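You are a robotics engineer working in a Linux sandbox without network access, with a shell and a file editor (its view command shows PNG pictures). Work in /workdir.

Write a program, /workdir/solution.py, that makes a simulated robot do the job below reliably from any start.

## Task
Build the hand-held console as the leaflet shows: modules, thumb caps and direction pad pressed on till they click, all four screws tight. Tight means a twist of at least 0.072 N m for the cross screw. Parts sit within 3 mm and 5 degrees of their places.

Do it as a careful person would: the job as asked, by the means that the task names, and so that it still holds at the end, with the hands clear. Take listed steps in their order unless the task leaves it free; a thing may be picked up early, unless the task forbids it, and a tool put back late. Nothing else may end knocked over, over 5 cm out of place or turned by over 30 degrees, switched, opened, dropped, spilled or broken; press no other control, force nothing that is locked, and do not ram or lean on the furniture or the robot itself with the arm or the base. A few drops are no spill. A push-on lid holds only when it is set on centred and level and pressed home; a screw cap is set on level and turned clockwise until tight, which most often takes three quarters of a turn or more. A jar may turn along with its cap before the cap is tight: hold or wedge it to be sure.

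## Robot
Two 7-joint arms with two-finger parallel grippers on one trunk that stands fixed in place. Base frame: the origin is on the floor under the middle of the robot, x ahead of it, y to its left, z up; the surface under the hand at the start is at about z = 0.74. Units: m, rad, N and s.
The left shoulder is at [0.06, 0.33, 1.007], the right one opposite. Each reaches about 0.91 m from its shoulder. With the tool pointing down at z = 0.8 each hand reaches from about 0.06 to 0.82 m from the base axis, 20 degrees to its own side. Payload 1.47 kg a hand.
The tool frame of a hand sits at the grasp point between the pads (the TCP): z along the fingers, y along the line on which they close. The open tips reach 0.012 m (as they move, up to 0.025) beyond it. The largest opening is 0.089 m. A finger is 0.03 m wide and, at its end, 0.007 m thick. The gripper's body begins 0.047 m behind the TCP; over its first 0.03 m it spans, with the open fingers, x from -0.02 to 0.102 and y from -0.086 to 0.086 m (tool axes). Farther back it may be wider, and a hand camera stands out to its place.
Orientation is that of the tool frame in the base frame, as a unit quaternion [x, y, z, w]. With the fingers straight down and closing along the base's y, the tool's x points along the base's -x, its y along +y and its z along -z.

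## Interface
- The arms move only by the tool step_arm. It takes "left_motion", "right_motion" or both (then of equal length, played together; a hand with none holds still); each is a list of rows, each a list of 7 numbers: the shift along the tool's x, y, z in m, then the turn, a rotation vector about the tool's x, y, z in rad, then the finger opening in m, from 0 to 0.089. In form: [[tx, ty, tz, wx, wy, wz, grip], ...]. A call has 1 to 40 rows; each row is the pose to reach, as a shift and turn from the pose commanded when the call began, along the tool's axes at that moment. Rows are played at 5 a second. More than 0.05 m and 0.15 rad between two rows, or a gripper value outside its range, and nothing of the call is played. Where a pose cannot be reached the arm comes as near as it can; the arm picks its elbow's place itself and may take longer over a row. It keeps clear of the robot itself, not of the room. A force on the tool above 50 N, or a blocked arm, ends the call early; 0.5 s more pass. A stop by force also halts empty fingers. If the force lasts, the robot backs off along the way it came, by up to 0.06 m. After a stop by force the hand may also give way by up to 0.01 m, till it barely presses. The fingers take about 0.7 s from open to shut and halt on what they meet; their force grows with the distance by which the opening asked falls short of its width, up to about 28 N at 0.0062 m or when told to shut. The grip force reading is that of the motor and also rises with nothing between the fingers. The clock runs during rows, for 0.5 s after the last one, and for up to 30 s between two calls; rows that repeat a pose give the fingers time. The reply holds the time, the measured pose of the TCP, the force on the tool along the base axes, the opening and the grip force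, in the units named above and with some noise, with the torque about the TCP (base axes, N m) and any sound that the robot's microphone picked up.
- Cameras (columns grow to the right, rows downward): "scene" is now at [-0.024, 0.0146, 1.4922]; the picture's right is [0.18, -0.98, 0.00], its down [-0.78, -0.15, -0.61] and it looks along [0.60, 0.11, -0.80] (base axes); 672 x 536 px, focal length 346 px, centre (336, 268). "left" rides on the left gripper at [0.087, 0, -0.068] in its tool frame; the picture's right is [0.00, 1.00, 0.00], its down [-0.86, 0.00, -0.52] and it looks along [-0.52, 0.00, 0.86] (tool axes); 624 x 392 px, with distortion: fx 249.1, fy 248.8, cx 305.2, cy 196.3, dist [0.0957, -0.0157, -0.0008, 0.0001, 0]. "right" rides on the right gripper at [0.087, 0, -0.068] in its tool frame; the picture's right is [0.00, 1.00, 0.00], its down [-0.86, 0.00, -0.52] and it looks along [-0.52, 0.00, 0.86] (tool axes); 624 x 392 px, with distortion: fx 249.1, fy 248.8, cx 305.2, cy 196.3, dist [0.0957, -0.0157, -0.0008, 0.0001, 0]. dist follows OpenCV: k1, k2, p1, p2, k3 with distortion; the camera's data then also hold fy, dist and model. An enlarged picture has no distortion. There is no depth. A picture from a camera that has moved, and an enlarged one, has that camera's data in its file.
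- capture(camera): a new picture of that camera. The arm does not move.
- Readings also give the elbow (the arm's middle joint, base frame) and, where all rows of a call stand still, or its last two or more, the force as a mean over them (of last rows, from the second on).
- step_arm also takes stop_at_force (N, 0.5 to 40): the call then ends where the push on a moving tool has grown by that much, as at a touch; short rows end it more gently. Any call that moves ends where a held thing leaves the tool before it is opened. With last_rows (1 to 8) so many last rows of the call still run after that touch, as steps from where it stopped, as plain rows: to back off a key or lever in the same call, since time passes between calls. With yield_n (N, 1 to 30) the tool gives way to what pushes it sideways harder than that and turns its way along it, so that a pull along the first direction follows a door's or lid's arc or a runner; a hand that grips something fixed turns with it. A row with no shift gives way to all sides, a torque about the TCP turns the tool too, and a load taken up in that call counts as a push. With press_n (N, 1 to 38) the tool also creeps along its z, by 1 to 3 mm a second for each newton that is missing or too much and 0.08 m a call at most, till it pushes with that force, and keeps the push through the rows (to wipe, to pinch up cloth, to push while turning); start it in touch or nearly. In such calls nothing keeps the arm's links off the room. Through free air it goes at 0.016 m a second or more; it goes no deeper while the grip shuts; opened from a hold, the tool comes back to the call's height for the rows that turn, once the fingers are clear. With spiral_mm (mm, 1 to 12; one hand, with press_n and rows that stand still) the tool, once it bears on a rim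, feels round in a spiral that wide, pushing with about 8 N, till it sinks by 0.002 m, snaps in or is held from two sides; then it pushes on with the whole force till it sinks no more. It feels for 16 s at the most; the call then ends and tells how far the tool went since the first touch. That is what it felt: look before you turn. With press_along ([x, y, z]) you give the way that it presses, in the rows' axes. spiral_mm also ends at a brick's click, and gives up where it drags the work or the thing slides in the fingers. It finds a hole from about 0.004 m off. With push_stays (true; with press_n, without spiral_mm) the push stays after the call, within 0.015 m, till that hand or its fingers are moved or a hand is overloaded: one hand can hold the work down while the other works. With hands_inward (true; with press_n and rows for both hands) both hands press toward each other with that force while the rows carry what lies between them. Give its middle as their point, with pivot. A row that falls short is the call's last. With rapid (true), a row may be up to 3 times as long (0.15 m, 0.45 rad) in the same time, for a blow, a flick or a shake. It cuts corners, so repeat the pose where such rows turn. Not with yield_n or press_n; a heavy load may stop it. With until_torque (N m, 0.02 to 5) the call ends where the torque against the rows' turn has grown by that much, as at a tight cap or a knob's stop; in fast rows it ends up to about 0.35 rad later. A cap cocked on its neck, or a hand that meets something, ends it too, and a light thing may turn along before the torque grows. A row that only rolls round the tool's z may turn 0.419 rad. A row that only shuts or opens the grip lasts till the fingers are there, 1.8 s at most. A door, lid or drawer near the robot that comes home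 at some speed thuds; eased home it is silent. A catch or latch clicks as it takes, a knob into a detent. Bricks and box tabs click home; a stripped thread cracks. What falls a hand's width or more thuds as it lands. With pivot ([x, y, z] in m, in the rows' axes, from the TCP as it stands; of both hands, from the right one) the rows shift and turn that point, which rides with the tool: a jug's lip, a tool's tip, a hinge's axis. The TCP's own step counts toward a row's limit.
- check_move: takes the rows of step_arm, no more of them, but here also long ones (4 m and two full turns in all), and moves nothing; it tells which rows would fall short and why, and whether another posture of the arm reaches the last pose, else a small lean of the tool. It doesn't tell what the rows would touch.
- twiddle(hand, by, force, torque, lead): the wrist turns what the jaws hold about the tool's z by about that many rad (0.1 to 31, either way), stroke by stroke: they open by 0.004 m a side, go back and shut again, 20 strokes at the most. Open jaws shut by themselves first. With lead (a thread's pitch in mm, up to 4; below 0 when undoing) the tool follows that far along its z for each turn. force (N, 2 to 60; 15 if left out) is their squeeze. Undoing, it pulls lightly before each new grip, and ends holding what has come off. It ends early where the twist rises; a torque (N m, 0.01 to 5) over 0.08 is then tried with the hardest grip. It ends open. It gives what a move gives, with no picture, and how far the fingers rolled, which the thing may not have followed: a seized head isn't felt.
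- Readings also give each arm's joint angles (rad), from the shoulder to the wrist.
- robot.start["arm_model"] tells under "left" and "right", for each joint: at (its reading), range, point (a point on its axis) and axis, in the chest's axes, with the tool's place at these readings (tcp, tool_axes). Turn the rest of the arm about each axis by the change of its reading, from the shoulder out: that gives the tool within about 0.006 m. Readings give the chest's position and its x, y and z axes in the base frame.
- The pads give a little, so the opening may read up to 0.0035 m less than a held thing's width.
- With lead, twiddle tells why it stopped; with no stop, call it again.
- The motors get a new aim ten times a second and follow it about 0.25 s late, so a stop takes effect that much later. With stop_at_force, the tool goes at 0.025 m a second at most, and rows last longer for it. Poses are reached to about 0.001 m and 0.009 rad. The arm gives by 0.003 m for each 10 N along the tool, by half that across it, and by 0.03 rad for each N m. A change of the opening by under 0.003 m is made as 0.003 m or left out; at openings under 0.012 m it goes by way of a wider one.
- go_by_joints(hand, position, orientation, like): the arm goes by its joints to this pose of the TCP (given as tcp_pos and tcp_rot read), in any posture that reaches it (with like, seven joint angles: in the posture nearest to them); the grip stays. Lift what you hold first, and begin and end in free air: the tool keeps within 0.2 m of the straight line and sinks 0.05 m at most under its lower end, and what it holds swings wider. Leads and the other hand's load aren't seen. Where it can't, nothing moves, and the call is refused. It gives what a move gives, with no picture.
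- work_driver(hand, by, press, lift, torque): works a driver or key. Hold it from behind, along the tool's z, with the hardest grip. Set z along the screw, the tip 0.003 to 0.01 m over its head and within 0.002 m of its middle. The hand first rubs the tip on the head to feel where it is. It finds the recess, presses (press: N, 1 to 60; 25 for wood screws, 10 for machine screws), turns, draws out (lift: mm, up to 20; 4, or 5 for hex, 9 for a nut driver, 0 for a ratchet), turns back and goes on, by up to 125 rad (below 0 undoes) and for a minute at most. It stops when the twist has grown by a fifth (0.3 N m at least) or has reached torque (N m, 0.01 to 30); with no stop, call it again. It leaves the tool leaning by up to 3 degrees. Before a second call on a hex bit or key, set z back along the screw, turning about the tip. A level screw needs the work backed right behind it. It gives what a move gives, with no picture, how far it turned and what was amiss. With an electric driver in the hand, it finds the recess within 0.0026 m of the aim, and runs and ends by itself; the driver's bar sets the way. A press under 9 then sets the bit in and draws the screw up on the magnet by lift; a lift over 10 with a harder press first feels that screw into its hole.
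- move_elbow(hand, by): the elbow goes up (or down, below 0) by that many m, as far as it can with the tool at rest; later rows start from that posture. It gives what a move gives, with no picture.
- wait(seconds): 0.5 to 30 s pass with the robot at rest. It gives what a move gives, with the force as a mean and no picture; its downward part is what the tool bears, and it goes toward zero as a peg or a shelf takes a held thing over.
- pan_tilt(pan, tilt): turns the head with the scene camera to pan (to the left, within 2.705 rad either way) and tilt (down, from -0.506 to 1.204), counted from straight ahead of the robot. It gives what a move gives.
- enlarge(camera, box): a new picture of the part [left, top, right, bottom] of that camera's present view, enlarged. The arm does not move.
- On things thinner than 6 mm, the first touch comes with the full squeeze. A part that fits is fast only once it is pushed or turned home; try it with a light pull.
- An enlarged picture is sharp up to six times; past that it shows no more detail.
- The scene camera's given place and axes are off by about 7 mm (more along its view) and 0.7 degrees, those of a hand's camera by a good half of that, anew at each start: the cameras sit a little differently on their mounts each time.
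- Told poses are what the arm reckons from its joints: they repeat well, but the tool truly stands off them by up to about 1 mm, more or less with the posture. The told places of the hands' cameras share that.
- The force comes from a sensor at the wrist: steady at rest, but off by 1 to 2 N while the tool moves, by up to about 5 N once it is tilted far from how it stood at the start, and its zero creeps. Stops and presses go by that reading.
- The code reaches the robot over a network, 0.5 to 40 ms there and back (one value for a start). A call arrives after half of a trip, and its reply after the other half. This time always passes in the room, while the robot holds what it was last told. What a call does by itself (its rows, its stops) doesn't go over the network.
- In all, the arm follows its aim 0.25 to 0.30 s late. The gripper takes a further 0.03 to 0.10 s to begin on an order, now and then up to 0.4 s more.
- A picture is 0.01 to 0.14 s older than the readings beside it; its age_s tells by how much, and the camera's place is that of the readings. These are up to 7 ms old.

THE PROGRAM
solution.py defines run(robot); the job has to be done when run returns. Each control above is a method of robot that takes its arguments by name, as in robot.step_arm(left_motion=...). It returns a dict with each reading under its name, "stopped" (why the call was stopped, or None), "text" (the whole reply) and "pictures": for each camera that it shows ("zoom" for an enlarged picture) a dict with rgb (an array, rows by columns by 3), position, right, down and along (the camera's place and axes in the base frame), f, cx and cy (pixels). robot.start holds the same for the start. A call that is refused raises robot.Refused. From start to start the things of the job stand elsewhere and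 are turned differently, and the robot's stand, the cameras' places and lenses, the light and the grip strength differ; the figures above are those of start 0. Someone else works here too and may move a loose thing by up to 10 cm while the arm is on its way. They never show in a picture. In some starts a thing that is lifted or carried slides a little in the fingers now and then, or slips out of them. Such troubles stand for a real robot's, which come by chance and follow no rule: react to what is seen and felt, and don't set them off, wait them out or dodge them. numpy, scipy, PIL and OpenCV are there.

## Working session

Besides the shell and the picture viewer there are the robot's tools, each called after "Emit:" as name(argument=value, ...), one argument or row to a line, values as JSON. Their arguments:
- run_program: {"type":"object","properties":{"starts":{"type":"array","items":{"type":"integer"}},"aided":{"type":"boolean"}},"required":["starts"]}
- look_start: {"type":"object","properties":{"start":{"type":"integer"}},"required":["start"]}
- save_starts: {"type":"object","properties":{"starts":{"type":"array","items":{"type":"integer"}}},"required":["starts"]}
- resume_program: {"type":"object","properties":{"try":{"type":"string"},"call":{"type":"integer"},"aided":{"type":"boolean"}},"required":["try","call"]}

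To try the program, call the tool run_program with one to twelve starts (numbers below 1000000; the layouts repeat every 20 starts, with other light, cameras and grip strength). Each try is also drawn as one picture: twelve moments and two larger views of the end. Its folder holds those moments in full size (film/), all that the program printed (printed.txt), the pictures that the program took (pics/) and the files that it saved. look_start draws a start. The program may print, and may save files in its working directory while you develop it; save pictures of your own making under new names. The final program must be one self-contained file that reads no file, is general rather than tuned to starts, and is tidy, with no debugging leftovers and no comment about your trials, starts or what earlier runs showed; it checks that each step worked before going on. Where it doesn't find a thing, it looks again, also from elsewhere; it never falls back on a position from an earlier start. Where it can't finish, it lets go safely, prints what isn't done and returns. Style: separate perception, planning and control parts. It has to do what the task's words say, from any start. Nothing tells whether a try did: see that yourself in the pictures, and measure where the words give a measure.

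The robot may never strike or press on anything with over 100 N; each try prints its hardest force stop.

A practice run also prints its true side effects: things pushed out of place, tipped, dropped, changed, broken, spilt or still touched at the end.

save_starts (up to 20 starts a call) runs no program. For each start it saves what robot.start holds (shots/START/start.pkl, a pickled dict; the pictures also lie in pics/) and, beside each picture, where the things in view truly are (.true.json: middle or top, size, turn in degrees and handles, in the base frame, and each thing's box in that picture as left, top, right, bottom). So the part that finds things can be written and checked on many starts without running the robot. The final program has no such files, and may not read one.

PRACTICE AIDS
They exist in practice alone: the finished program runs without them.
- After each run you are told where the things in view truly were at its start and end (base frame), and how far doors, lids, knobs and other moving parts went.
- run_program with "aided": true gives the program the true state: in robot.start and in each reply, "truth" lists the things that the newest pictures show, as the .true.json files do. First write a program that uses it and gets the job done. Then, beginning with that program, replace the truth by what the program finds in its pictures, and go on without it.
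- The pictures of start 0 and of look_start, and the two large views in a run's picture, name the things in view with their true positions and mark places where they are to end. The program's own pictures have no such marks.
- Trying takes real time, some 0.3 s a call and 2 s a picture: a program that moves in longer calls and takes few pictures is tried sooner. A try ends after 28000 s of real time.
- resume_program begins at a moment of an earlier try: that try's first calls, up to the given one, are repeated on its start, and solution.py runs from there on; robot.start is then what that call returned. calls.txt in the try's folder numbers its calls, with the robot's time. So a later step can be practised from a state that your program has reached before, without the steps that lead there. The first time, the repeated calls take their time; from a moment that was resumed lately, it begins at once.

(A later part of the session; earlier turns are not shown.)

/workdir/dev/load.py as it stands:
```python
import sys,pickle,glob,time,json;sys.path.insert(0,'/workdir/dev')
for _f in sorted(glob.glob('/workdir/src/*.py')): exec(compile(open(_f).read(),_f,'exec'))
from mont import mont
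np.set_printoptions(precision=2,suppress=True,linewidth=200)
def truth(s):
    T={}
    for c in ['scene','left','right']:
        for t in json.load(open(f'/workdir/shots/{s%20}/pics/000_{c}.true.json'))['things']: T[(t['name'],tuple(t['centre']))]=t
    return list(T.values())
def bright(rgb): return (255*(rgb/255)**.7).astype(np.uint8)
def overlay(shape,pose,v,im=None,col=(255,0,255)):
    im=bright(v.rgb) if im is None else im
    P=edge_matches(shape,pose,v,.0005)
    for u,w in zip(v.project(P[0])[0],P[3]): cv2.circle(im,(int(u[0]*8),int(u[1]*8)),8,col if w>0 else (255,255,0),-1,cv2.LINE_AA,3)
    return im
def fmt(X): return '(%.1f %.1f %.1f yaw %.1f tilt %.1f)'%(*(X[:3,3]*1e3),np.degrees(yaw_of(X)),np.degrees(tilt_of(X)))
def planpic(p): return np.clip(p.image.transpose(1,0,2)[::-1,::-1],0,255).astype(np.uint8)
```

```bash
cd /workdir; cat src/d_survey.py; cat dev/m2.py dev/m4.py dev/harness.py; cat dev/ck.txt
```

```text
# ======================================================================== perception: finding things

BENCH_LOW, BENCH_HIGH = (0.18, -0.56), (0.98, 0.74)
STEEL_CLARITY = 0.7
LEVEL, ASKEW = 0.01, 0.25
BANDS = {BATTERY: -26 * MM, LYING_DRIVER: 12 * MM}


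def tinted(colours, tint):
    """Which colours, given as shares of the bench's colour, go with a part's tint."""
    red, green, blue = np.moveaxis(colours, -1, 0)
    brightest, dimmest = colours.max(axis=-1), colours.min(axis=-1)
    grey = brightest < 1.22 * dimmest
    return {
        "pale": grey & (blue < 0.985 * green) & (green > 0.8),
        "green": (green > 1.18 * red) & (green > 1.08 * blue),
        "teal": (green > 1.18 * red) & (blue > 1.18 * red) & (green > 0.9 * blue),
        "blue": (blue > 1.2 * red) & (blue > 1.12 * green),
        "red": (red > 1.3 * green) & (green < 1.16 * blue),
        "orange": (red > 1.2 * green) & (green > 1.08 * blue),
        "yellow": (red > 1.25 * blue) & (green > 1.2 * blue) & (red < 1.25 * green),
        "dark": (brightest < 1.3 * dimmest) & (green < 0.86),
        "metal": grey,
    }[tint]


def tint_share(shape, pose, views, bench_colours):
    """The share of the part's top, or of its coloured band, that shows the colour expected of it."""
    steps = np.linspace(-0.42, 0.42, 9)
    spots = np.array([(x, y, 0) for x in steps for y in steps]) * shape.size
    if shape in BANDS:
        spots[:, 0] = BANDS[shape] + 0.005 * spots[:, 0] / shape.size[0]
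    x, y, hx, hy, _, top, is_round = shape.solids.T
    away = np.abs(spots[:, None, :2] - np.c_[x, y])
    over = np.where(is_round > 0, np.linalg.norm(away, axis=2) < 0.9 * hx, (away < np.c_[hx, hy]).all(axis=2))
    spots[:, 2] = (over * top).max(axis=1)
    shares = []
    for view, bench in zip(views, bench_colours):
        pixels = view.project(apply(pose, spots[over.any(axis=1)]))[0]
        pixels = pixels[view.inside(pixels) & ~view.masked(pixels)]
        if len(pixels):
            shares.append(tinted(view.sample(pixels[:, None])[:, 0] / bench, shape.tint))
    return float(np.concatenate(shares).mean()) if shares else 0.0


def bench_colour(view):
    """The commonest colour among the plain, nearly grey parts of a picture."""
    pixels = view.image[::6, ::6].reshape(-1, 3)
    grey = pixels[(pixels.max(axis=1) < 1.25 * pixels.min(axis=1)) & (pixels[:, 1] > 0.75 * np.median(pixels[:, 1]))]
    return np.median(grey if len(grey) else pixels, axis=0)


def rate(shape, result, views):
    """How much a fit looks like the part, from 0 to 1."""
    colour = tint_share(shape, result.pose, views, [bench_colour(view) for view in views])
    return result.quality * float(np.clip(0.3 + colour / 0.5, 0, 1))


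def yaws_for(shape, step):
    if shape.period == 0:
        return np.zeros(1)
    return np.linspace(0, shape.period, int(np.ceil(shape.period * shape.radius / (1.5 * step))), endpoint=False)


def leaning_of(shape, astray=False):
    """How far from level the part may lie."""
    return ASKEW if shape is BOARD or (astray and not isinstance(shape, Lying)) else LEVEL


def recognise(shape, views, low, high, bases, step, leaning):
    """Fits of the part with its middle between two corners, each with its rating, the best first."""
    if shape is LYING_SCREW:
        rated = [entry for base in bases for entry in recognise_screw(views, low, high, base)]
    else:
        turns = () if leaning == LEVEL else (turn_x,) if shape is BOARD else (turn_x, turn_y)
        tilts = [np.eye(4)] + [shift(z=-0.004) @ turn(side * 0.28) for turn in turns for side in (-1, 1)]
        places = [entry for base in bases for entry in search(shape, views, low, high, base, step, yaws_for(shape, step))]
        fits = [settle_fit(shape, place @ tilt, views, 2 * step, leaning)
                for _, place in sorted(places, key=lambda entry: -entry[0])[:12] for tilt in tilts]
        rated = [(rate(shape, result, views), result) for result in fits]
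    return sorted(rated, key=lambda entry: -entry[0])


def spots(plan, allowed, count):
    """Places of a screw's size that are full of detail and plain all round, each with a mark, the best first."""
    detail = np.linalg.norm(plan.image - cv2.GaussianBlur(plan.image, (0, 0), 0.5 * MM / plan.step + 1.1), axis=2)
    busy = np.clip((detail - 3 * np.median(detail[plan.valid])) / 6, 0, 1)
    inner, smooth = (cv2.GaussianBlur(busy, (0, 0), spread * MM / plan.step) for spread in (2.5, 1.5))
    radius = 10 * MM / plan.step + 1.7
    ring = [np.roll(smooth, np.round(radius * np.array([np.sin(a), np.cos(a)])).astype(int), (0, 1))
            for a in np.arange(20) * np.pi / 10]
    in_sight = cv2.distanceTransform(np.pad(plan.valid, 1).astype(np.uint8), cv2.DIST_L2, 3)[1:-1, 1:-1] > radius + 1
    mark = (inner - 0.6 * np.sort(ring, axis=0)[-2] - np.mean(ring, axis=0)) * allowed * in_sight
    peaks = (mark == cv2.dilate(mark, np.ones((int(0.012 / plan.step),) * 2, np.uint8))) & (mark > 0.1)
    return [(float(mark[peaks][k]), plan.points[peaks][k]) for k in np.argsort(-mark[peaks])[:count]]


def recognise_screw(views, low, high, base):
    """Rated fits of a screw. Steel has the bench's colour, so it is first picked out as a small busy spot."""
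    plan = Plan(views, low - 0.014, high + 0.014, base + 4 * MM, 0.3 * MM)
    rated = []
    for mark, point in spots(plan, True, 2) if plan.valid.any() else []:
        starts = search(LYING_SCREW, views, point[:2] - 4.5 * MM, point[:2] + 4.5 * MM, base, 0.2 * MM,
                        np.arange(48) * np.pi / 24, 4)
        fits = [settle_fit(LYING_SCREW, start, views, 0.5 * MM) for _, start in starts]
        rated += [(rate(LYING_SCREW, result, views) * min(1.0, mark / 0.35) ** 2, result) for result in fits]
    return rated


def settle_fit(shape, pose, views, doubt, leaning=LEVEL, blockers=()):
    """Fits a part that lies about `doubt` from the given pose."""
    rise = 0.006 if leaning > 0.05 else 0.0012
    swing = 1e-4 if shape.period == 0 else 2 * doubt / shape.radius
    spread = [2 * doubt, 2 * doubt, rise, leaning, leaning, swing]
    pixel = min(np.linalg.norm(view.eye - pose[:3, 3]) / view.focal for view in views)
    last = max(0.4 * MM, 1.5 * pixel)
    reaches = np.geomspace(max(doubt, last) * (2 if leaning > 0.05 else 1), last, 6 if leaning > 0.05 else 4)
    if not isinstance(shape, Lying):
        return fit(shape, pose, views, spread, reaches, blockers)
    spread = [rise, 2 * doubt, 2 * doubt, min(swing, 0.2), 0.01, 1e-4]
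    result = max((fit(shape.body, pose @ shift(x * MM, y * MM) @ shape.own, views, spread, reaches, blockers)
                  for x, y in ((0, 0), (0.5, 0), (-0.5, 0), (0, 0.5), (0, -0.5))), key=lambda r: r.quality)
    middle, axis = result.pose[:3, 3], result.pose[:3, 2]
    result.pose = flat(middle[0], middle[1], middle[2] - shape.own[2, 3], np.arctan2(axis[1], axis[0]))
    result.quality /= STEEL_CLARITY if shape is LYING_SCREW else 1
    return result


def track(shape, pose, views, doubt, blockers=(), rises=(0.0,)):
    """Fits a level part whose place is known to within `doubt` and whose turn is about known."""
    step = max(0.4 * MM, doubt / 12)
    swing = 0 if shape.period == 0 else min(0.3, doubt / shape.radius)
    yaws = yaw_of(pose) + np.linspace(-swing, swing, 2 * int(swing * shape.radius / (2 * step)) + 1)
    found = [entry for rise in rises
             for entry in search(shape, views, pose[:2, 3] - doubt, pose[:2, 3] + doubt, pose[2, 3] + rise, step, yaws, 2)]
    starts = [pose] + [start for _, start in sorted(found, key=lambda entry: -entry[0])[:3]]
    fits = [settle_fit(shape, start, views, 2 * step, blockers=blockers) for start in starts]
    return max(fits, key=lambda result: result.quality)


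def best_turn(shape, pose, views, doubt, leaning):
    """The best fit among the turns at which the part looks nearly the same, with its rating."""
    count = 1 if shape.period < 6 else 4 if shape is PROCESSOR else 2
    fits = [settle_fit(shape, pose @ turn_z(2 * np.pi * k / count), views, doubt, leaning) for k in range(count)]
    return max(((rate(shape, result, views), result) for result in fits), key=lambda entry: entry[0])


def held_fit(shape, hold, tool, views):
    """Fits a part that is held about as `hold` says; it may have slid or swung between the pads.

    A screw is too small to show how far off it is, so it is taken to lie as deep in the fingers as before.
    """
    shape, own = shape.body, shape.own
    swing = 1e-4 if shape.period == 0 else 0.05
    pads = shift(z=0.02)
    nudges = [shift(x * MM, y * MM) for x, y in ((0, 0), (1.2, 0), (-1.2, 0), (0, 0.8), (0, -0.8))]
    slides = [shift(x * MM, 0, z * MM) @ pads @ turn_y(pitch) @ inverse(pads)
              for x in (0, 3, -3, 6, -6) for z in (0, 3) for pitch in (0, 0.1, -0.1)]
    best = None
    for moves, depth, lean in ((nudges, 0.4 * MM, 0.03), (slides, 1.5 * MM, 0.06)):
        result = max((fit(shape, tool @ move @ hold @ own, views, [0.002, 0.002, depth, lean, lean, swing],
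                          np.array([2.5, 1.5, 0.8, 0.5, 0.3]) * MM) for move in moves), key=lambda r: r.quality)
        best = result if best is None or result.quality > best.quality + 0.08 else best
        if best.quality > 0.72:
            break
    if shape is SCREW:
        sight = unit(best.pose[:3, 3] - views[0].eye)
        best.pose[:3, 3] -= sight * (tool[:3, 2] @ (best.pose - tool @ hold @ own)[:3, 3]) / (tool[:3, 2] @ sight)
    best.pose = best.pose @ inverse(own)
    return best


def seated_fit(shape, seat, views, blockers, slack):
    """Fits a part that ought to be in its seat, or up to `slack` over it; a screw may stand a little askew there."""
    leaning, swing = 0.08 if shape is SCREW else 0.03, 1e-4 if shape.period == 0 else 0.05
    starts = ([shift(z=z) for z in np.arange(0, slack, 1.5 * MM)]
              + [shift(x * MM, y * MM) for x, y in ((1.5, 0), (-1.5, 0), (0, 1.5), (0, -1.5))])
    return max((fit(shape, seat @ start, views, [0.003, 0.003, 0.001, leaning, leaning, swing],
                    np.array([2, 1.2, 0.7, 0.4]) * MM, blockers) for start in starts), key=lambda result: result.quality)


def tip_contrast(pose, views):
    """How much darker the screwdriver's black tip looks than the steel behind it, from -1 to 1."""
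    contrasts = []
    for view in views:
        facing = spun(pose, view.eye - pose[:3, 3])
        pixels = view.project(apply(facing, np.array([[(2.8 * np.cos(a), 2.8 * np.sin(a), z) for a in (-0.7, 0, 0.7)]
                                                      for z in (-93, -90.5, -85, -81)]) * MM))[0]
        if view.inside(pixels).all():
            black, steel = view.sample(pixels).max(axis=2).reshape(2, -1).mean(axis=1)
            contrasts.append((steel - black) / (steel + black))
    return float(np.mean(contrasts)) if contrasts else 0.0


def blade_fit(pose, views, doubt, swinging):
    """Fits the screwdriver by its blade, seen from behind. It is either shifted, or swung about its handle."""
    pivot = shift(z=0.07)
    play = doubt + 1.5 * MM
    spread = [play, play, 0.3 * MM] + [play / 0.17 if swinging else 0.002] * 2 + [1e-4]
    starts = [pose @ (pivot @ turn_y(-x / 0.17) @ turn_x(y / 0.17) @ inverse(pivot) if swinging else shift(x, y))
              for x in np.arange(-doubt, doubt + 1e-6, 1.5 * MM) for y in (0, -2.5 * MM, 2.5 * MM)]
    fits = [fit(BLADE, start, views, spread, np.array([1.5, 1, 0.6, 0.4]) * MM) for start in starts]
    tip = shift(z=DRIVER_TIP)
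    return max(fits, key=lambda result: result.quality + 2 * tip_contrast(result.pose, views)
               - 20 * np.linalg.norm((result.pose @ tip - pose @ tip)[:3, 3]))


def bounds(shape, pose, margin):
    """The corners of a box round the part."""
    signs = np.array(list(itertools.product((-0.5, 0.5), (-0.5, 0.5), (0, 1))))
    return apply(pose, signs * (shape.size + [2 * margin, 2 * margin, 0]))


def square_round(pose, reach):
    return pose[:3, 3] + reach * np.array([(1, 1, 0), (1, -1, 0), (-1, 1, 0), (-1, -1, 0)])


class Clutter:
    """What lies round a part, from close pictures: sharp edges and colours that are not its own."""

    def __init__(self, views, shape, pose, height):
        reach = shape.radius + 0.03
        self.plan = plan = Plan(views, pose[:2, 3] - reach, pose[:2, 3] + reach, height + 0.004, 0.5 * MM)
        detail = np.linalg.norm(plan.image - cv2.GaussianBlur(plan.image, (0, 0), 1.5), axis=2)
        colours = plan.image / np.median([bench_colour(view) for view in views], axis=0)
        seen = cv2.erode(plan.valid.astype(np.uint8), disc(9)) > 0
        busy = (detail > max(5.0, 4.5 * np.median(detail[seen]))) | (colours.max(axis=2) > 1.3 * colours.min(axis=2))
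        busy &= seen & ~plan.covered_by(shape, pose, 2.5 * MM)
        self.busy = cv2.morphologyEx(busy.astype(np.uint8), cv2.MORPH_CLOSE, disc(9))

    def share(self, points):
        return float(self.busy[self.plan.cells(points)].mean())


class Found:
    """A loose part where it was seen, with what lies round it."""

    def __init__(self, shape, pose, clutter=None):
        self.shape, self.pose, self.clutter = shape, pose, clutter


class Survey:
    """The bench from above: where it is bare, where the leaflet stands and where parts may lie."""

    def __init__(self, views, height, low=BENCH_LOW, high=BENCH_HIGH, step=1.2 * MM):
        self.views, self.height = views, height
        self.plan = plan = Plan(views, low, high, height + 0.004, step)
        xx, yy, _ = plan.tensor()
        edge = np.sqrt(xx + yy)
        colours = plan.image / np.median([bench_colour(view) for view in views], axis=0)
        odd = (colours.max(axis=2) > 1.2 * colours.min(axis=2)) | (colours[..., 1] < 0.66)
        busy = (edge > max(3.2, 5 * np.median(edge[plan.valid]))) | odd | ~plan.valid
        busy = cv2.morphologyEx(busy.astype(np.uint8), cv2.MORPH_CLOSE, disc(0.009 / step))
        _, labels, stats, _ = cv2.connectedComponentsWithStats(1 - busy, connectivity=4)
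        self.bare = labels == 1 + np.argmax(stats[1:, cv2.CC_STAT_AREA]) if len(stats) > 1 else labels < 0
        self.colours = colours

    def leaflet(self):
        found = search(LEAFLET, self.views, (0.68, -0.25), (0.96, 0.4), self.height, 2 * MM,
                       np.radians(np.arange(-4, 4.1, 0.5)), 1)
        return found[0][1] if found and found[0][0] > 0.25 else None

    def front_edge(self):
        middle = np.abs(self.plan.points[:, 0, 1]) < 0.2
        return float(self.plan.points[0, np.argmax(self.bare[middle].mean(axis=0) > 0.5), 0])

    def covered_by(self, shape, pose, margin):
        return self.plan.covered_by(shape, pose, margin)

    def apartness(self, shape, pose):
        """The share of bare bench in a band round the part."""
        band = self.covered_by(shape, pose, 11 * MM) & ~self.covered_by(shape, pose, 6 * MM)
        return float(self.bare[band].mean()) if band.any() else 0.0

    def room(self, without=(), with_parts=(), margin=6 * MM):
        """For each cell the distance to the nearest thing, leaving some parts out and adding others."""
        bare = self.bare.copy()
        for shape, pose in without:
            bare |= self.covered_by(shape, pose, margin)
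        for shape, pose in with_parts:
            bare &= ~self.covered_by(shape, pose, 0)
        return cv2.distanceTransform(bare.astype(np.uint8), cv2.DIST_L2, 5) * self.plan.step

    def windows(self, shape, allowed):
        """Boxes in which the part's middle may lie."""
        step = self.plan.step
        narrow = shape.size[:2].min()
        filled = cv2.erode((~self.bare & self.plan.valid).astype(np.uint8), disc(0.55 * narrow / step)) > 0
        tint = (tinted(self.colours, shape.tint) & ~self.bare).astype(np.float32)
        around = int(2 * shape.radius * (1 if shape in BANDS else 0.5) / step) | 1
        share = cv2.blur(tint, (around, around))
        likely = filled & allowed & (share > (0.02 if shape in BANDS else 0.12))
        if shape is LYING_DRIVER:
            likely = allowed & (cv2.morphologyEx(tint, cv2.MORPH_OPEN, disc(0.013 / step)) > 0)
        _, _, stats, _ = cv2.connectedComponentsWithStats(likely.astype(np.uint8))
        boxes = [(self.plan.low + step * (s[:2] - 5), self.plan.low + step * (s[:2] + s[2:4] + 5)) for s in stats[1:]]
        return [b for b in boxes if np.prod(b[1] - b[0]) < max(0.012, 12 * shape.size[0] * shape.size[1])]

    def specks(self, allowed):
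        """Small grey spots full of edges, as a screw is, the likeliest first."""
        step = self.plan.step
        coloured = (self.colours.max(axis=2) > 1.25 * self.colours.min(axis=2)) & self.plan.valid
        dark = cv2.blur(self.colours[..., 1], (7, 7)) < 0.74
        grey = cv2.dilate((coloured | dark).astype(np.uint8), disc(0.009 / step)) == 0
        return [(mark, flat(*point[:2], self.height, 0)) for mark, point in spots(self.plan, allowed & grey, 8)]

    def candidates(self, shape, allowed):
        """Poses at which the part seems to lie, each with its rating, the best first."""
        if shape is LYING_SCREW:
            return self.specks(allowed)
        step = float(np.clip(shape.radius / 45, 0.8 * MM, 2.5 * MM))
        rated = []
        for low, high in self.windows(shape, allowed):
            views = [view for view in self.views if view.inside(view.project(
                np.array([(x, y, self.height) for x in np.linspace(low[0], high[0], 3) + [-shape.radius, 0, shape.radius]
                          for y in np.linspace(low[1], high[1], 3) + [-shape.radius, 0, shape.radius]]))[0]).any()]
            if views:
                rated += recognise(shape, views, low, high, self.height + shape.rests, step, leaning_of(shape))
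        kept = []
        for rating, result in sorted(rated, key=lambda entry: -entry[0]):
            if rating > 0.25 and all(apart(result.pose, pose) > 0.4 * shape.size[:2].min() for _, pose in kept):
                kept.append((rating * min(1.0, 0.55 + 0.6 * self.apartness(shape, result.pose)), result.pose))
        return sorted(kept, key=lambda entry: -entry[0])

def main(robot):
    # resumes at the checkpoint named in dev/ck.txt: "RUN K LAST"
    name, k, last = open('/workdir/dev/ck.txt').read().split()
    Workshop.TRIES = 3
    go(resume(robot, '%s*/ck_%s.pkl' % (name, k)), int(k) + 1, int(last))
def main(robot):
    shop = resume(robot, '050_start1/ck_f.pkl')
    step = INNER_STEPS[5]; f = shop.fitter; hand = shop.hands[1]; seat = step.seat
    dx, dy, force, sp = map(float, open('/workdir/dev/ck.txt').read().split())
    target = f.offer(hand, step, seat) @ shift(dx * MM, dy * MM)
    hand.rest()
    hand.settle(shift(z=step.entry + 0.0025) @ target, apply(hand.load.hold, corners_of(step.shape)[::2] * 0.7), 0.25 * MM)
    hand.feel_down(0.01); hand.rest()
    def rel(): return (inverse(target @ shift(-dx * MM, -dy * MM)) @ hand.pose)[:3, 3] * 1e3
    a = rel()
    hand.play([np.zeros(6)] * 7, press_n=force, spiral_mm=sp)
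    print('trial', dx, dy, a, rel(), hand.force, hand.snaps, [l for l in hand.text.split('\n') if not re.match(r'(time|left_|right_|chest|head pan|truth)', l)])
    hand.rest(); print(rel(), hand.force)
    hand.play([np.zeros(6)] * 7, press_n=18, yield_n=1); print(rel(), hand.force, hand.snaps)
    hand.play([np.zeros(6)] * 7, press_n=24, yield_n=1); print(rel(), hand.force, hand.snaps)
    shop.lookout.sight_load(hand)


# ---------------- dev harness
import sys, glob, pickle, time, traceback, os, re
np.set_printoptions(precision=2, suppress=True, linewidth=220)
_LOG = open('log.txt', 'w', buffering=1)
_print = print
def print(*a):
    _print(*a, file=_LOG)
    if not str(a[0]).startswith(('short by', 'seated', 'tug', 'head at', 'driven', 'twists')): _SAID.append(' '.join(map(str, a)))
_SAID = []
def log(*a): _print(*a, file=_LOG)
def fmt(X): return '(%.1f %.1f %.1f yaw %.1f tilt %.1f)' % (*(X[:3, 3] * 1e3), np.degrees(yaw_of(X)), np.degrees(tilt_of(X)))
SHAPES = {s.name + ('*' if isinstance(s, Turned) else ''): s for s in globals().values() if isinstance(s, Shape)}
class Spy:
    def __init__(s, r, n=0): s.r = r; s.n = n; s.start = r.start; s.Refused = r.Refused; s.t = time.time(); s.truth = {}; s.pics = 0
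    def __getattr__(s, name):
        f = getattr(s.r, name)
        def call(**k):
            t = time.time()
            try: o = f(**k)
            except s.Refused as e: log('  REFUSED', name, e); s.n += COUNT_REFUSED; raise
            s.n += 1
            for x in o.get('truth', []) or []: s.truth.setdefault(x['name'], []).append(x)
            if name in ('enlarge', 'capture'):
                for p in o['pictures'].values(): p['n'] = s.n
                return o
            side = k.get('hand') or ('left' if 'left_motion' in k else 'right')
            rows = k.get(side + '_motion'); rest = {a: b for a, b in k.items() if not a.endswith('motion') and a not in ('hand', 'position', 'orientation', 'like')}
            extra = ' | '.join(l for l in o['text'].split('\n') if l.strip() and not re.match(r'(time|left_|right_|chest|head pan|truth|left joints allow|right joints allow)', l))
            R = Rotation.from_quat(o[side + '_tcp_rot']).as_matrix()
            log('  #%d t%.0f r%.1f %s %s' % (s.n, o['time'], time.time() - t, name[:4], side[0]), '%dx%s' % (len(rows), np.array(rows[-1]) * 1e3) if rows else np.array(o[side + '_joint angles']), rest or '',
                'p', np.array(o[side + '_tcp_pos']) * 1e3, 'F', np.array(o[side + '_force']), 'M', np.array(o[side + '_moment']) * 1e3, 'w%.1f g%.0f' % (o[side + '_grip_width'] * 1e3, o[side + '_grasp_force']), extra[:400], 'STOP:' + o['stopped'] if o.get('stopped') else '')
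            return o
        return call
COUNT_REFUSED = 1
_view = View.__init__
def _vinit(s, picture, *a, **k): _view(s, picture, *a, **k); s.n = picture.get('n', 0); s.picture = picture
View.__init__ = _vinit
_FITS = []
_T0 = time.time()
def _show(x): return x.name if isinstance(x, Shape) else x.side if isinstance(x, Hand) else x.shape.name if isinstance(x, (Step, Found)) else fmt(x) if getattr(x, 'shape', 0) == (4, 4) else ('way %.2f %s' % (x.cost, x.hand.side if x.hand else '') + (' w%.0f slant %.2f' % (x.grip.width * 1e3, x.grip.slant) if x.grip else '') + (' to ' + fmt(x.goal) if x.goal is not None else '')) if isinstance(x, Way) else ''
def _wrap(C, name):
    f = getattr(C, name)
    def g(s, *a, **k):
        if C is not Planner: log('>', name, *map(_show, a), '[%.0fs]' % (time.time() - _T0))
        r = f(s, *a, **k)
        if C is Planner and getattr(a[1], 'clutter', 0) is not None: log('>', name, _show(r))
        return r
    setattr(C, name, g)
for _C in (Workshop, Lookout, Handler, Fitter, Fastener):
    for _n in [n for n in vars(_C) if n[0] != '_' and n not in ('use', 'snaps', 'unclicked', 'photograph_seat', 'holder', 'tip_height', 'persist', 'tasks', 'fitting', 'driver_back', 'work_through', 'hover_over') and not n.startswith('sight') and callable(getattr(_C, n))]: _wrap(_C, _n)
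_wrap(Planner, 'to_seat'); _wrap(Planner, 'to_relay')
_depth = [0]
def _spyfit(name):
    f = globals()[name]
    def g(shape, *a, **k):
        _depth[0] += 1
        try: r = f(shape, *a, **k)
        finally: _depth[0] -= 1
        if _depth[0] == 0:
            views = next(x for x in a if isinstance(x, list) and x and isinstance(x[0], View))
            rating, res = (r[0] if r else (0, None)) if isinstance(r, list) else r if isinstance(r, tuple) else (-1, r)
            if res is not None and len(views[0].covers):
                log('   ', name, shape.name, [v.n for v in views], fmt(res.pose), 'q%.2f s%.0f' % (res.quality, res.support), 'rating %.2f' % rating if rating >= 0 else '',
                    'moved', untwist(inverse(a[1]) @ res.pose @ inverse(a[0])) * 1e3 if name == 'held_fit' else untwist(inverse(a[0]) @ res.pose) * 1e3 if getattr(a[0], 'shape', 0) == (4, 4) else '')
                if len(views[0].covers): _FITS.append((name, [n for n, x in SHAPES.items() if x is shape][0], res.pose, a[0] if getattr(a[0], 'shape', 0) == (4, 4) else None, [(v.n, {k: x for k, x in v.picture.items() if k != 'rgb'}, v.mount, v.covers) for v in views]))
        return r
    globals()[name] = g
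for _n in ('fit', 'settle_fit', 'track', 'best_turn', 'recognise', 'held_fit', 'seated_fit'): _spyfit(_n)
_bf = blade_fit
def blade_fit(pose, views, doubt, swinging):
    _depth[0] += 1
    try: r = _bf(pose, views, doubt, swinging)
    finally: _depth[0] -= 1
    log('    blade_fit', [v.n for v in views], 'q%.2f c%.2f' % (r.quality, tip_contrast(r.pose, views)), 'tip moved', apply(inverse(pose) @ r.pose, (0, 0, DRIVER_TIP)) * 1e3 + [0, 0, 103.3])
    _FITS.append(('blade', 'blade*', r.pose, pose, [(v.n, {k: x for k, x in v.picture.items() if k != 'rgb'}, v.mount, v.covers) for v in views]))
    return r
_cm = camera_mount
def camera_mount(s):
    r = _cm(s); log('    mount', untwist(r[0]) * 1e3, fmt(r[1]), np.array(r[2]) * 1e3); return r
_hm = head_mount
def head_mount(l):
    r = _hm(l); log('    head', untwist(r) * 1e3, len(l)); return r
class _P(pickle.Pickler):
    def persistent_id(s, o):
        if isinstance(o, Spy): return ('robot',)
        if isinstance(o, Shape): return ('shape', [n for n, x in SHAPES.items() if x is o][0])
        if isinstance(o, Survey): return ('survey', [v.picture for v in o.views], o.views[0].mount)
        if isinstance(o, type) and o.__name__ in globals() and globals()[o.__name__] is o and o.__module__ == Workshop.__module__: return ('class', o.__name__)
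def checkpoint(shop, tag):
    with open('ck_%s.pkl' % tag, 'wb') as f: _P(f).dump((shop.robot.n, shop))
    log('CHECKPOINT', tag, 'call', shop.robot.n)
def restore(robot, path):
    spy = Spy(robot)
    class U(pickle.Unpickler):
        def persistent_load(s, p):
            return spy if p[0] == 'robot' else SHAPES[p[1]] if p[0] == 'shape' else globals()[p[1]] if p[0] == 'class' else Survey([View(x, *p[2:]) for x in p[1]], BENCH)
    spy.n, shop = U(open(path, 'rb')).load()
    return shop
def resume(robot, path, n=None):
    shop = restore(robot, glob.glob('/workdir/runs/' + path)[0])
    if n: shop.robot.n = n
    if not hasattr(shop, 'handler'):
        shop.handler = Handler(shop.planner, shop.lookout)
        shop.fitter = Fitter(shop.console, shop.planner, shop.lookout, shop.handler)
        shop.fastener = Fastener(shop.hands, shop.console, shop.planner, shop.lookout, shop.handler)
    if not hasattr(shop.lookout, 'landmarks'): shop.lookout.landmarks = []; shop.lookout.room.half_width = 0.225
    for h in shop.hands:
        if not hasattr(h.arm, 'barred'): a = h.arm; a.barred = []; a.posts = np.array([a.shoulder, a.shoulder * [1, -1, 1], a.shoulder * [-1, 0, 1]])[:, :2]
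    if not hasattr(shop.fitter, 'snaps_before'): shop.fitter.snaps_before = {}; shop.fastener.begun = set()
    if 'left_tcp_pos' in robot.start:
        for h in shop.hands: h.note(robot.start)
    return shop
def go(shop, first=0, last=99):
    tasks = shop.tasks(); persist = Workshop.persist
    def logged(s, action, arguments):
        k = next((k for k, t in enumerate(tasks) if t[1] == action and t[2] == arguments), None)
        if k is not None: log('TASK', k, tasks[k][0])
        ok = persist(s, action, arguments)
        if k is not None and ok: checkpoint(s, k)
        return ok
    Workshop.persist = logged
    rest = shop.work_through(tasks[first:last + 1])
    print('FAILED ' + rest[0][0] if rest else 'DONE')
    Workshop.persist = persist
    if last == 99: shop.stand_down()
def run(robot):
    try: main(robot)
    except Exception: log(traceback.format_exc()); _SAID.append(" < ".join(f.name for f in traceback.extract_tb(sys.exc_info()[2])[::-1] if f.name != "g") + " " + repr(sys.exc_info()[1]))
    pickle.dump(_FITS, open('fits.pkl', 'wb'))
    _print('\n'.join(_SAID)[-1500:])
1.5 0 12 2.5
```

```bash
cd /workdir; ls runs | tail -12; ./sm 052_start28 40; cat sm; cat ln; cat dev/fv.py
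```

```text
049_start4
049_start5
050_start1
051_start1
052_start23
052_start26
052_start27
052_start28
052_start29
052_start30
052_start31
052_start32
1:T 0 lay out the back shell;ck 123
127:T 1 speaker;sb 0.35;seat -0.38 -0.12 -0.1 0.9;ck 162
178:T 2 speaker;sb -0.2;seat 0.27 -0.53 0.14 0.93;ck 204
231:T 3 battery;sb 2.93;sb 2.63;285:tug 0.1;sb 0.6;seat 0.45 0.73 -0.11 0.9;ck 270
312:T 4 main board;sb -0.01;seat 0.39 0.19 -0.15 0.85;ck 313
361:T 5 amplifier module;sb 0.61;seat 0.05 0.45 0.78 0.76;419:!the amplifier module does not sit in its place;seat -0.38 0.18 1.05 0.82;seat -0.6 -0.44 1.97 0.94;ck 393
448:T 6 processor module;sb 0.59;seat -0.22 0.02 -0.02 0.91;ck 450
516:T 7 screen;sb 0.02;seat 0.33 -0.13 0.36 0.9;ck 497
570:T 8 front shell;sb 25.34;sb 3.04;seat -0.75 -0.53 1.35 0.86;ck 544
623:T 9 screw;sb 2.37;sb 2.37;687:tug 2.5;seat -0.74 0.64 0.04 0.79;ck 613
698:T 10 screw;sb 3.48;sb 3.48;757:tug 0.5;sb 2.77;sb 1.27;seat -0.14 0.52 -0.05 0.89;ck 686
786:T 11 screw;sb 2.14;sb 1.74;seat -0.27 0.6 0.3 0.91;ck 744
856:T 12 screw;sb 2.14;sb 0.04;seat -0.27 0.36 0.34 0.9;ck 797
921:T 13 tighten;head 6.6;driven True 0.6 [ -3.63 1.19 180.62];ck 903
1031:T 14 tighten;head 8.7;driven True 1.1 [ -5.84 0.43 178.3 ];ck 958
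1092:T 15 tighten;head 6.5;driven True 0.7 [ -6.51 0.35 175.91];ck 1013
1153:T 16 tighten;head 6.8;driven True 0.8 [ -8.41 0.32 177.67];ck 1064
1210:T 17 put the screwdriver back;ck 1101
1248:T 18 direction pad;sb 0.81;seat -0.29 0.17 0.05 0.92;ck 1148
1306:T 19 thumb cap;sb 2.33;seat 0.35 0.29 0.59 0.89;ck 1196
1365:T 20 thumb cap;sb 1.46;seat -0.2 0.59 0.69 0.91;ck 1253;
#!/bin/bash
# sm RUN : one-line-per-task summary
grep -n "TASK\|CHECK\|setback\|short by\|^seated\|^tug\|^head at\|^driven\|REFUSED\|Error" $(ls -d runs/$1*)/log.txt | cut -c1-85 | sed 's/  */ /g; s/^[0-9]*:short by/sb/; s/^[0-9]*:CHECKPOINT [0-9]* call/ck/; s/^[0-9]*:seated [a-z ]*\[ *\([-0-9.]*\) *\([-0-9.]*\) *\([-0-9.]*\).*\]/seat \1 \2 \3/; s/fit the //; s/^[0-9]*:tug \(.....\).*/tug \1/; s/:TASK/:T/; s/^[0-9]*:head at/head/; s/^[0-9]*:driven/driven/; s/tighten a screw/tighten/; s/setback: /!/' | tr '\n' ';' | sed 's/;\([0-9]*:T \)/\n\1/g' | tail -${2:-30}; echo
#!/bin/bash
# ln RUN from to [width] : compact full log lines
sed -n "$2,$3p" $(ls -d runs/$1*)/log.txt | sed 's/  */ /g; s/ r[0-9.]* / /; s/{.stop_at_force.: \([0-9.]*\)}/sf\1/; s/ tilt 0.0//; s/\[ /[/g; s/ \]/]/g; s/stopped in row \([0-9]*\).*/STOP\1/; s/.pivot.: \[[^]]*\],* *//; s/.press_n.: /pn/; s/.until_torque.: /ut/; s/0\. 0\. 0\. 0\. 0\. 0\./0/' | cut -c1-${4:-170}
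exec(open('/workdir/dev/load.py').read())
from PIL import Image
import os
SHAPES = {s.name + ('*' if isinstance(s, Turned) else ''): s for s in list(globals().values()) if isinstance(s, Shape)}
def load_fits(run):
    run=glob.glob(f'/workdir/runs/{run}*')[0]
    F=pickle.load(open(run+'/fits.pkl','rb'));files=sorted(glob.glob(run+'/pics/*.png'))
    index={}
    for f in files:
        j=json.load(open(f[:-4]+'.json'))
        j=j.get('camera',j) if isinstance(j.get('camera'),dict) else j
        index.setdefault((tuple(np.round(j['position'],4)),round(j['cx'],1),round(j['cy'],1)),[]).append(f)
    def views(entry):
        out=[]
        for n,p,m,c in entry[4]:
            fs=index[(tuple(np.round(p['position'],4)),round(p['cx'],1),round(p['cy'],1))]
            v=View(dict(p,rgb=np.array(Image.open(fs[-1]).convert('RGB'))),m,c);v.n=n;out.append(v)
        return out
    return F,views
def last_with(F,n): return [e for e in F if any(v[0]==n for v in e[4])]
if __name__=='__main__' and len(sys.argv)>2:
    F,views=load_fits(sys.argv[1]);ims=[]
    for n in map(int,sys.argv[2:]):
        E=last_with(F,n);v=[v for v in views(E[-1]) if v.n==n][0];im=None
        for k,(name,e) in enumerate({e[1]:e for e in E}.items()):
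            sh,X=SHAPES[name],e[2]
            if isinstance(sh,Lying): sh,X=sh.body,X@sh.own
            im=overlay(sh,X,v,im,[(255,0,255),(0,255,0),(0,128,255)][k%3])
        cv2.putText(im,str(n),(5,20),0,.6,(255,255,0),2);ims.append(im)
    mont(ims,'/workdir/pics/m.png',2 if len(ims)<5 else 3,1 if len(ims)<5 else .8)
```

```bash
cd /workdir; ./ln 052_start28 361 447 200
```

```text
TASK 5 fit the amplifier module
> install amplifier module [341s]
> bring amplifier module [341s]
> fetch amplifier module [341s]
> find amplifier module [341s]
> find_on_bench amplifier module [341s]
> candidates amplifier module [341s]
> inspect amplifier module (437.0 -43.2 740.2 yaw 50.7 tilt 0.2) [342s]
 #314 t364 go_b l [0.57 0.15 0.08 2.35 0.63 0.45 -1.37] p [432. 12.3 834.6] F [0.4 0.2 0.] M [-60. 30. -40.] w88.8 g0 
 recognise amplifier module [315, 316] (434.9 -48.8 740.2 yaw 50.4 tilt 0.2) q0.98 s171 rating 0.98 moved 
 best_turn amplifier module [317] (435.0 -48.7 740.2 yaw 50.4 tilt 0.2) q1.00 s108 rating 1.00 moved [0.14 0.01 0.02 0. 0.01 0.65]
> to_seat way 1.35 left w34 slant 0.00 to (315.8 -8.2 755.6 yaw 97.0 tilt 0.1)
> pick amplifier module way 1.35 left w34 slant 0.00 to (315.8 -8.2 755.6 yaw 97.0 tilt 0.1) [345s]
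 #318 t366 go_b l [0.68 0.39 0.03 1.98 -0.02 0.76 -1.53] p [463.4 -16.2 818.4] F [0.2 0. 0.2] M [-20. 30. -10.] w88.8 g0 
 #319 t367 step l 2x[0 46.] p [463.4 -15.9 818.2] F [0.4 0.1 0.5] M [-20. 40. -10.] w45.9 g0 
 track amplifier module [320] (435.2 -48.7 740.4 yaw 50.4 tilt 0.1) q0.90 s97 moved [0.13 -0.18 0.13 -1.56 -1.33 -0.13]
 #321 t368 step l 1x[-0.04 -0.03 -10.99 0. 0. 0. 46.] p [462.7 -15.6 829.1] F [0.2 0.2 0.1] M [-40. 30. 0.] w45.9 g0 
 #322 t369 step l 2x[49.95 -0.39 -0.21 -1.11 2.34 4.82 46.] p [431.7 -55.3 829.5] F [-0.5 -0.2 0.5] M [20. -50. 10.] w45.9 g0 
 #323 t371 step l 4x[-0.37 0.74 37.84 2.4 -0.44 -1.46 46.] sf5 p [431.9 -54.2 791.6] F [0.5 0.3 0.5] M [-50. 60. 0.] w45.9 g0 
 settle_fit amplifier module [320, 324] (435.2 -48.6 740.4 yaw 50.4 tilt 0.2) q0.96 s205 moved [0. 0.06 0.01 -0.9 -2.15 -0.08]
 settle_fit amplifier module [324] (435.0 -48.7 740.5 yaw 50.4 tilt 0.2) q0.98 s104 moved [-0.14 0.09 0.16 -0.25 1.15 -0.66]
 #325 t372 step l 2x[0.63 -0.01 0.07 3.4 -2.91 -2.17 46.] p [431.9 -54. 791.6] F [0.3 0.5 0.2] M [-80. 40. -10.] w45.9 g0 
 #326 t373 step l 2x[0.78 -0.13 0.07 -1.07 -2.79 2.31 46.] p [430.6 -55.4 791.5] F [0.4 0.2 0.5] M [-50. 50. 0.] w45.9 g0 
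 #327 t374 step l 2x[-1.13 -0.25 -0.02 -1.07 -2.79 2.31 46.] p [432.1 -54.8 791.3] F [0.3 0.2 0.2] M [-40. 40. 0.] w45.9 g0 
 #328 t378 step l 17x[0.42 0.5 24.27 3.5 1.56 -6.64 46.] sf3.5 p [431.5 -54.7 767.1] F [0.5 0.2 0.6] M [-40. 60. -10.] w45.9 g0 
 #329 t380 step l 5x[0 26.] p [431.5 -54.7 767.2] F [0.5 0.2 0.3] M [-20. 60. 0.] w33.9 g22 
 #330 t381 step l 4x[-0.04 -0.04 -6. 0. 0. 0. 26.] sf8 p [431.5 -54.6 773.3] F [0.3 0.2 0.2] M [-30. 30. -10.] w33.9 g23 
 #331 t383 step l 4x[-0.36 -0.36 -59.6 0. 0. 0. 26.] p [430.6 -54.7 832.8] F [0.4 0.1 0.3] M [-20. 50. -10.] w33.9 g22 
> offer left amplifier module (33.2 4.0 15.8 yaw 0.0) [354s]
 #332 t384 go_b l [0.8 -0.07 0.06 2.56 0. 0.65 -0.6] p [309.2 44.8 833.2] F [0.4 0.2 0.2] M [-30. 50. 10.] w33.9 g22 
 held_fit amplifier module [333] (308.3 52.3 806.1 yaw 96.8 tilt 0.6) q0.90 s74 moved [-0.23 -0.03 -0.06 -1.85 5.3 -0.83]
 track main board [334, 335] (319.3 -40.5 752.9 yaw 96.9 tilt 0.1) q0.90 s229 moved [0.61 0.49 0.02 -1.57 0.06 -1.46]
 #336 t386 step l 3x[60.55 0.36 0.1 1.55 -9.39 -2.15 26.] p [316.2 -15.7 833.1] F [0.1 0.2 0.2] M [-30. 20. 0.] w33.9 g22 
 #337 t388 step l 4x[-0.08 0.32 39.27 1.04 -0.92 -0.84 26.] sf5 p [316.1 -14.7 793.4] F [0.2 0.4 0.3] M [-60. 30. -10.] w33.9 g22 
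 held_fit amplifier module [338] (314.9 -6.9 766.8 yaw 97.5 tilt 0.5) q0.92 s75 moved [0.27 -0.06 -0.12 -2.78 -7.68 -3.08]
 settle_fit main board [334, 335, 339, 340] (319.3 -40.6 753.3 yaw 96.9 tilt 0.2) q0.90 s387 moved [-0.04 -0.02 0.43 -0.02 3.78 0.13]
> lower left amplifier module (315.8 -13.5 782.9 yaw -83.2 tilt 179.4) [363s]
 #341 t389 step l 2x[0 26.] p [316. -14.8 793.6] F [0.3 0.3 0.5] M [-50. 40. -10.] w33.9 g22 
 #342 t390 step l 2x[0.41 -0.14 2.41 5.71 11.86 10.45 26.] p [316.5 -16.1 791.] F [0.4 0.2 0.3] M [-30. 50. -10.] w33.9 g23 
 #343 t391 step l 2x[-0.96 0.18 -0.19 -2.23 2.83 2.01 26.] p [316.6 -15. 791.3] F [0.5 0.2 0.] M [-50. 70. 0.] w33.9 g22 
 #344 t392 step l 2x[0.13 0.41 0.11 -2.2 2.78 -7.96 26.] p [315.9 -14.4 791.6] F [0.4 0.1 0.1] M [-20. 50. -10.] w33.9 g22 
 #345 t394 step l 18x[-0.08 0.11 10.41 0. 0. 0. 26.] sf3.0 p [316. -14.7 788.5] F [0.5 -0.1 0.8] M [-40. 40. -10.] w33.9 g22 STOP8
 #346 t412 step l 7x[0 26.] {pn12, 'spiral_mm': 2.5} p [317.8 -15.8 783.3] F [-0.8 -1. 6.4] M [-140. 80. 10.] w33.9 g22 the left tool went since the first touch: [0.0019, -0.0004, -0.0043] 
 #347 t412 step l 2x[0 26.] p [318. -15.4 783.3] F [-1. -1.4 5.8] M [-30. 30. -20.] w33.9 g22 
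short by 0.61
 #348 t414 step l 7x[0 26.] {pn17, 'yield_n': 1} p [318.6 -15.2 782.2] F [0.2 1.7 16.7] M [-40. 60. -10.] w33.9 g22 heard: snap 
 #349 t416 step l 5x[0 26.] {pn15, 'yield_n': 1} p [318.6 -15.2 782.2] F [0.4 0. 15.8] M [-60. 40. 10.] w33.9 g22 
 #350 t418 step l 5x[0 26.] {pn8, 'yield_n': 1} p [318.3 -14.8 782.2] F [0.8 0.4 9.4] M [-80. 100. 20.] w33.9 g22 
 #351 t419 step l 5x[0 26.] {pn3, 'yield_n': 1} p [317.4 -14.1 782.3] F [0.8 -0.9 3.6] M [-120. 30. 20.] w33.9 g22 
 #352 t421 step l 5x[0 26.] {pn1, 'yield_n': 1} p [317.7 -13.7 782.3] F [0.3 0.1 0.2] M [-100. 40. 0.] w33.9 g21 
 #353 t422 step l 2x[0 41.] p [317.7 -13.7 782.4] F [0.4 0. 0.4] M [-10. 60. 0.] w40.5 g0 
 #354 t423 step l 5x[0. -0. -12. 0. 0. 0. 41.] p [317.5 -13.6 793.7] F [0.3 0. 0.3] M [0. 40. -20.] w40.5 g0 
 #355 t424 step l 3x[0.11 -0.12 -36. 0. 0. 0. 41.] p [317.3 -13.1 830.3] F [0.5 0.1 0.1] M [-20. 70. -10.] w40.5 g0 
 #356 t426 step l 1x[0.05 -0.05 -15. 0. 0. 0. 89.] p [317.7 -13.7 845.1] F [0.5 0.1 0.4] M [-30. 60. 0.] w88.5 g0 
 #359 t427 step l 3x[-70.85 0.56 -0.28 -0.17 0.7 1.12 89.] p [308.6 56.5 845.1] F [0.5 0. 0.5] M [20. 80. -10.] w88.5 g0 
 track main board [357, 358, 360, 361] (320.9 -38.5 752.9 yaw 97.1 tilt 0.5) q0.67 s239 moved [1.87 -1.83 -0.45 -5.7 5.89 3.55]
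 seated_fit amplifier module [357, 358, 360, 361] (316.3 -5.6 756.2 yaw 96.8 tilt 4.5) q0.76 s329 moved [0.05 0.45 0.78 7.59 -84.96 -5.16]
seated amplifier module [0.05 0.45 0.78 7.59 -84.96 -5.16] 0.76
setback: the amplifier module does not sit in its place
> take_stock [406s]
> clear_hands [406s]
 #362 t429 step l 2x[0 89.] p [308.5 56.4 844.9] F [0.4 0.1 0.4] M [-10. 50. -10.] w88.5 g0 
 #363 t430 step l 5x[-0. 0. -12. 0. 0. 0. 89.] p [307.9 56.8 856.8] F [0.4 0.2 0.1] M [-20. 70. -10.] w88.5 g0 
> look_over_bench [408s]
 #364 t432 go_b l [0.51 -0.72 -0. 2.87 -0.02 0.99 -0.26] p [281.9 211.4 893.6] F [0.6 0.1 0.6] M [-10. 80. 0.] w88.5 g0 
 #365 t434 go_b l [-0.18 -1.06 -0.01 2.91 -0.01 1.28 -0.3] p [254.4 367.6 928.4] F [0.5 0.2 0.6] M [-30. 60. -20.] w88.5 g0 
 #366 t436 go_b l [-1.19 -0.34 0. 2.29 0.01 1.19 0.01] p [200.6 678.8 1000.3] F [0. -0.1 0.2] M [10. 0. -10.] w88.5 g0 
 #367 t436 pan_ r [-1.2 -0.34 0.01 2.28 0. 1.2 0.01] {'pan': 0.1, 'tilt': 0.88} p [198.6 -680.4 1001.2] F [-0.4 0.5 0.2] M [-60. -70. -10.] w88.5 g0 
 head [-0.96 5.59 1.03 -9.36 -5.04 -0.33] 6
> find_console [417s]
 #377 t442 go_b r [-0.41 -0.86 -0.01 2.75 0.19 1.32 -1.05] p [279.4 -380. 954.5] F [-0.2 0.5 0.1] M [-80. -30. -10.] w88.5 g0 
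 #378 t444 go_b r [0.48 -0.11 0.03 2.36 0.43 1.03 -2.08] p [362.4 -78.5 906.] F [-0.5 0.6 0.1] M [-80. -70. 10.] w88.5 g0 
 track back shell [379, 380] (324.8 -38.4 739.4 yaw 96.8 tilt 0.2) q0.91 s314 moved [-0.3 0.21 -0.43 -1.58 -2.24 -5.55]
> install amplifier module [422s]
> recheck_seat amplifier module [422s]
 #381 t445 step r 3x[-0.93 19.85 80.07 27.9 -0.4 -56.09 89.] p [357.7 -45. 831.1] F [-0.1 0.3 0.1] M [-40. -30. 10.] w88.5 g0 
 #382 t446 step r 1x[5.51 -0.11 -13.95 0. 0. 0. 89.] p [357.5 -45.3 846.1] F [-0.6 0.5 0.6] M [-90. -100. 0.] w88.5 g0 
 #385 t448 step r 3x[-69.12 0.06 -2.15 1.23 1.27 0.9 89.] p [405.2 -88.4 822.6] F [-0.8 0.6 0.2] M [-80. -120. -10.] w88.5 g0 
 track main board [383, 384, 386, 387] (320.7 -39.2 751.6 yaw 96.9 tilt 0.2) q0.91 s485 moved [-0.29 0.15 -0.88 0.38 -3.02 2.7]
 seated_fit amplifier module [383, 384, 386, 387] (316.5 -6.7 755.5 yaw 97.1 tilt 3.7) q0.82 s302 moved [-0.38 0.18 1.05 23.96 -56.14 3.96]
seated amplifier module [-0.38 0.18 1.05 23.96 -56.14 3.96] 0.82
 #388 t450 step r 1x[5.49 -0.08 -13.96 0. 0. 0. 89.] p [405.3 -88.8 838.5] F [-0.6 0.6 0.] M [-80. -90. 0.] w88.5 g0 
 #391 t451 step r 3x[-66.09 -0.06 -9.34 0.48 0.74 -0.12 89.] p [452.7 -133.2 822.4] F [-0.2 0.8 0.4] M [-130. -50. 30.] w88.5 g0 
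 track main board [389, 390, 392, 393] (320.7 -39.0 751.6 yaw 96.8 tilt 0.6) q0.90 s341 moved [0.16 -0.04 -0.01 7.51 -6.53 -2.49]
 seated_fit amplifier module [389, 390, 392, 393] (317.3 -6.7 756.5 yaw 96.8 tilt 4.1) q0.94 s189 moved [-0.6 -0.44 1.97 -19.46 -64.21 -0.63]
seated amplifier module [-0.6 -0.44 1.97 -19.46 -64.21 -0.63] 0.94
CHECKPOINT 5 call 393
```

```bash
cd /workdir; python3 dev/fv.py 052_start28 317 338 339 389; ls -la pics/m.png
```

```text
-rw-r--r-- 1 agent agent 1207473 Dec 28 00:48 pics/m.png
```

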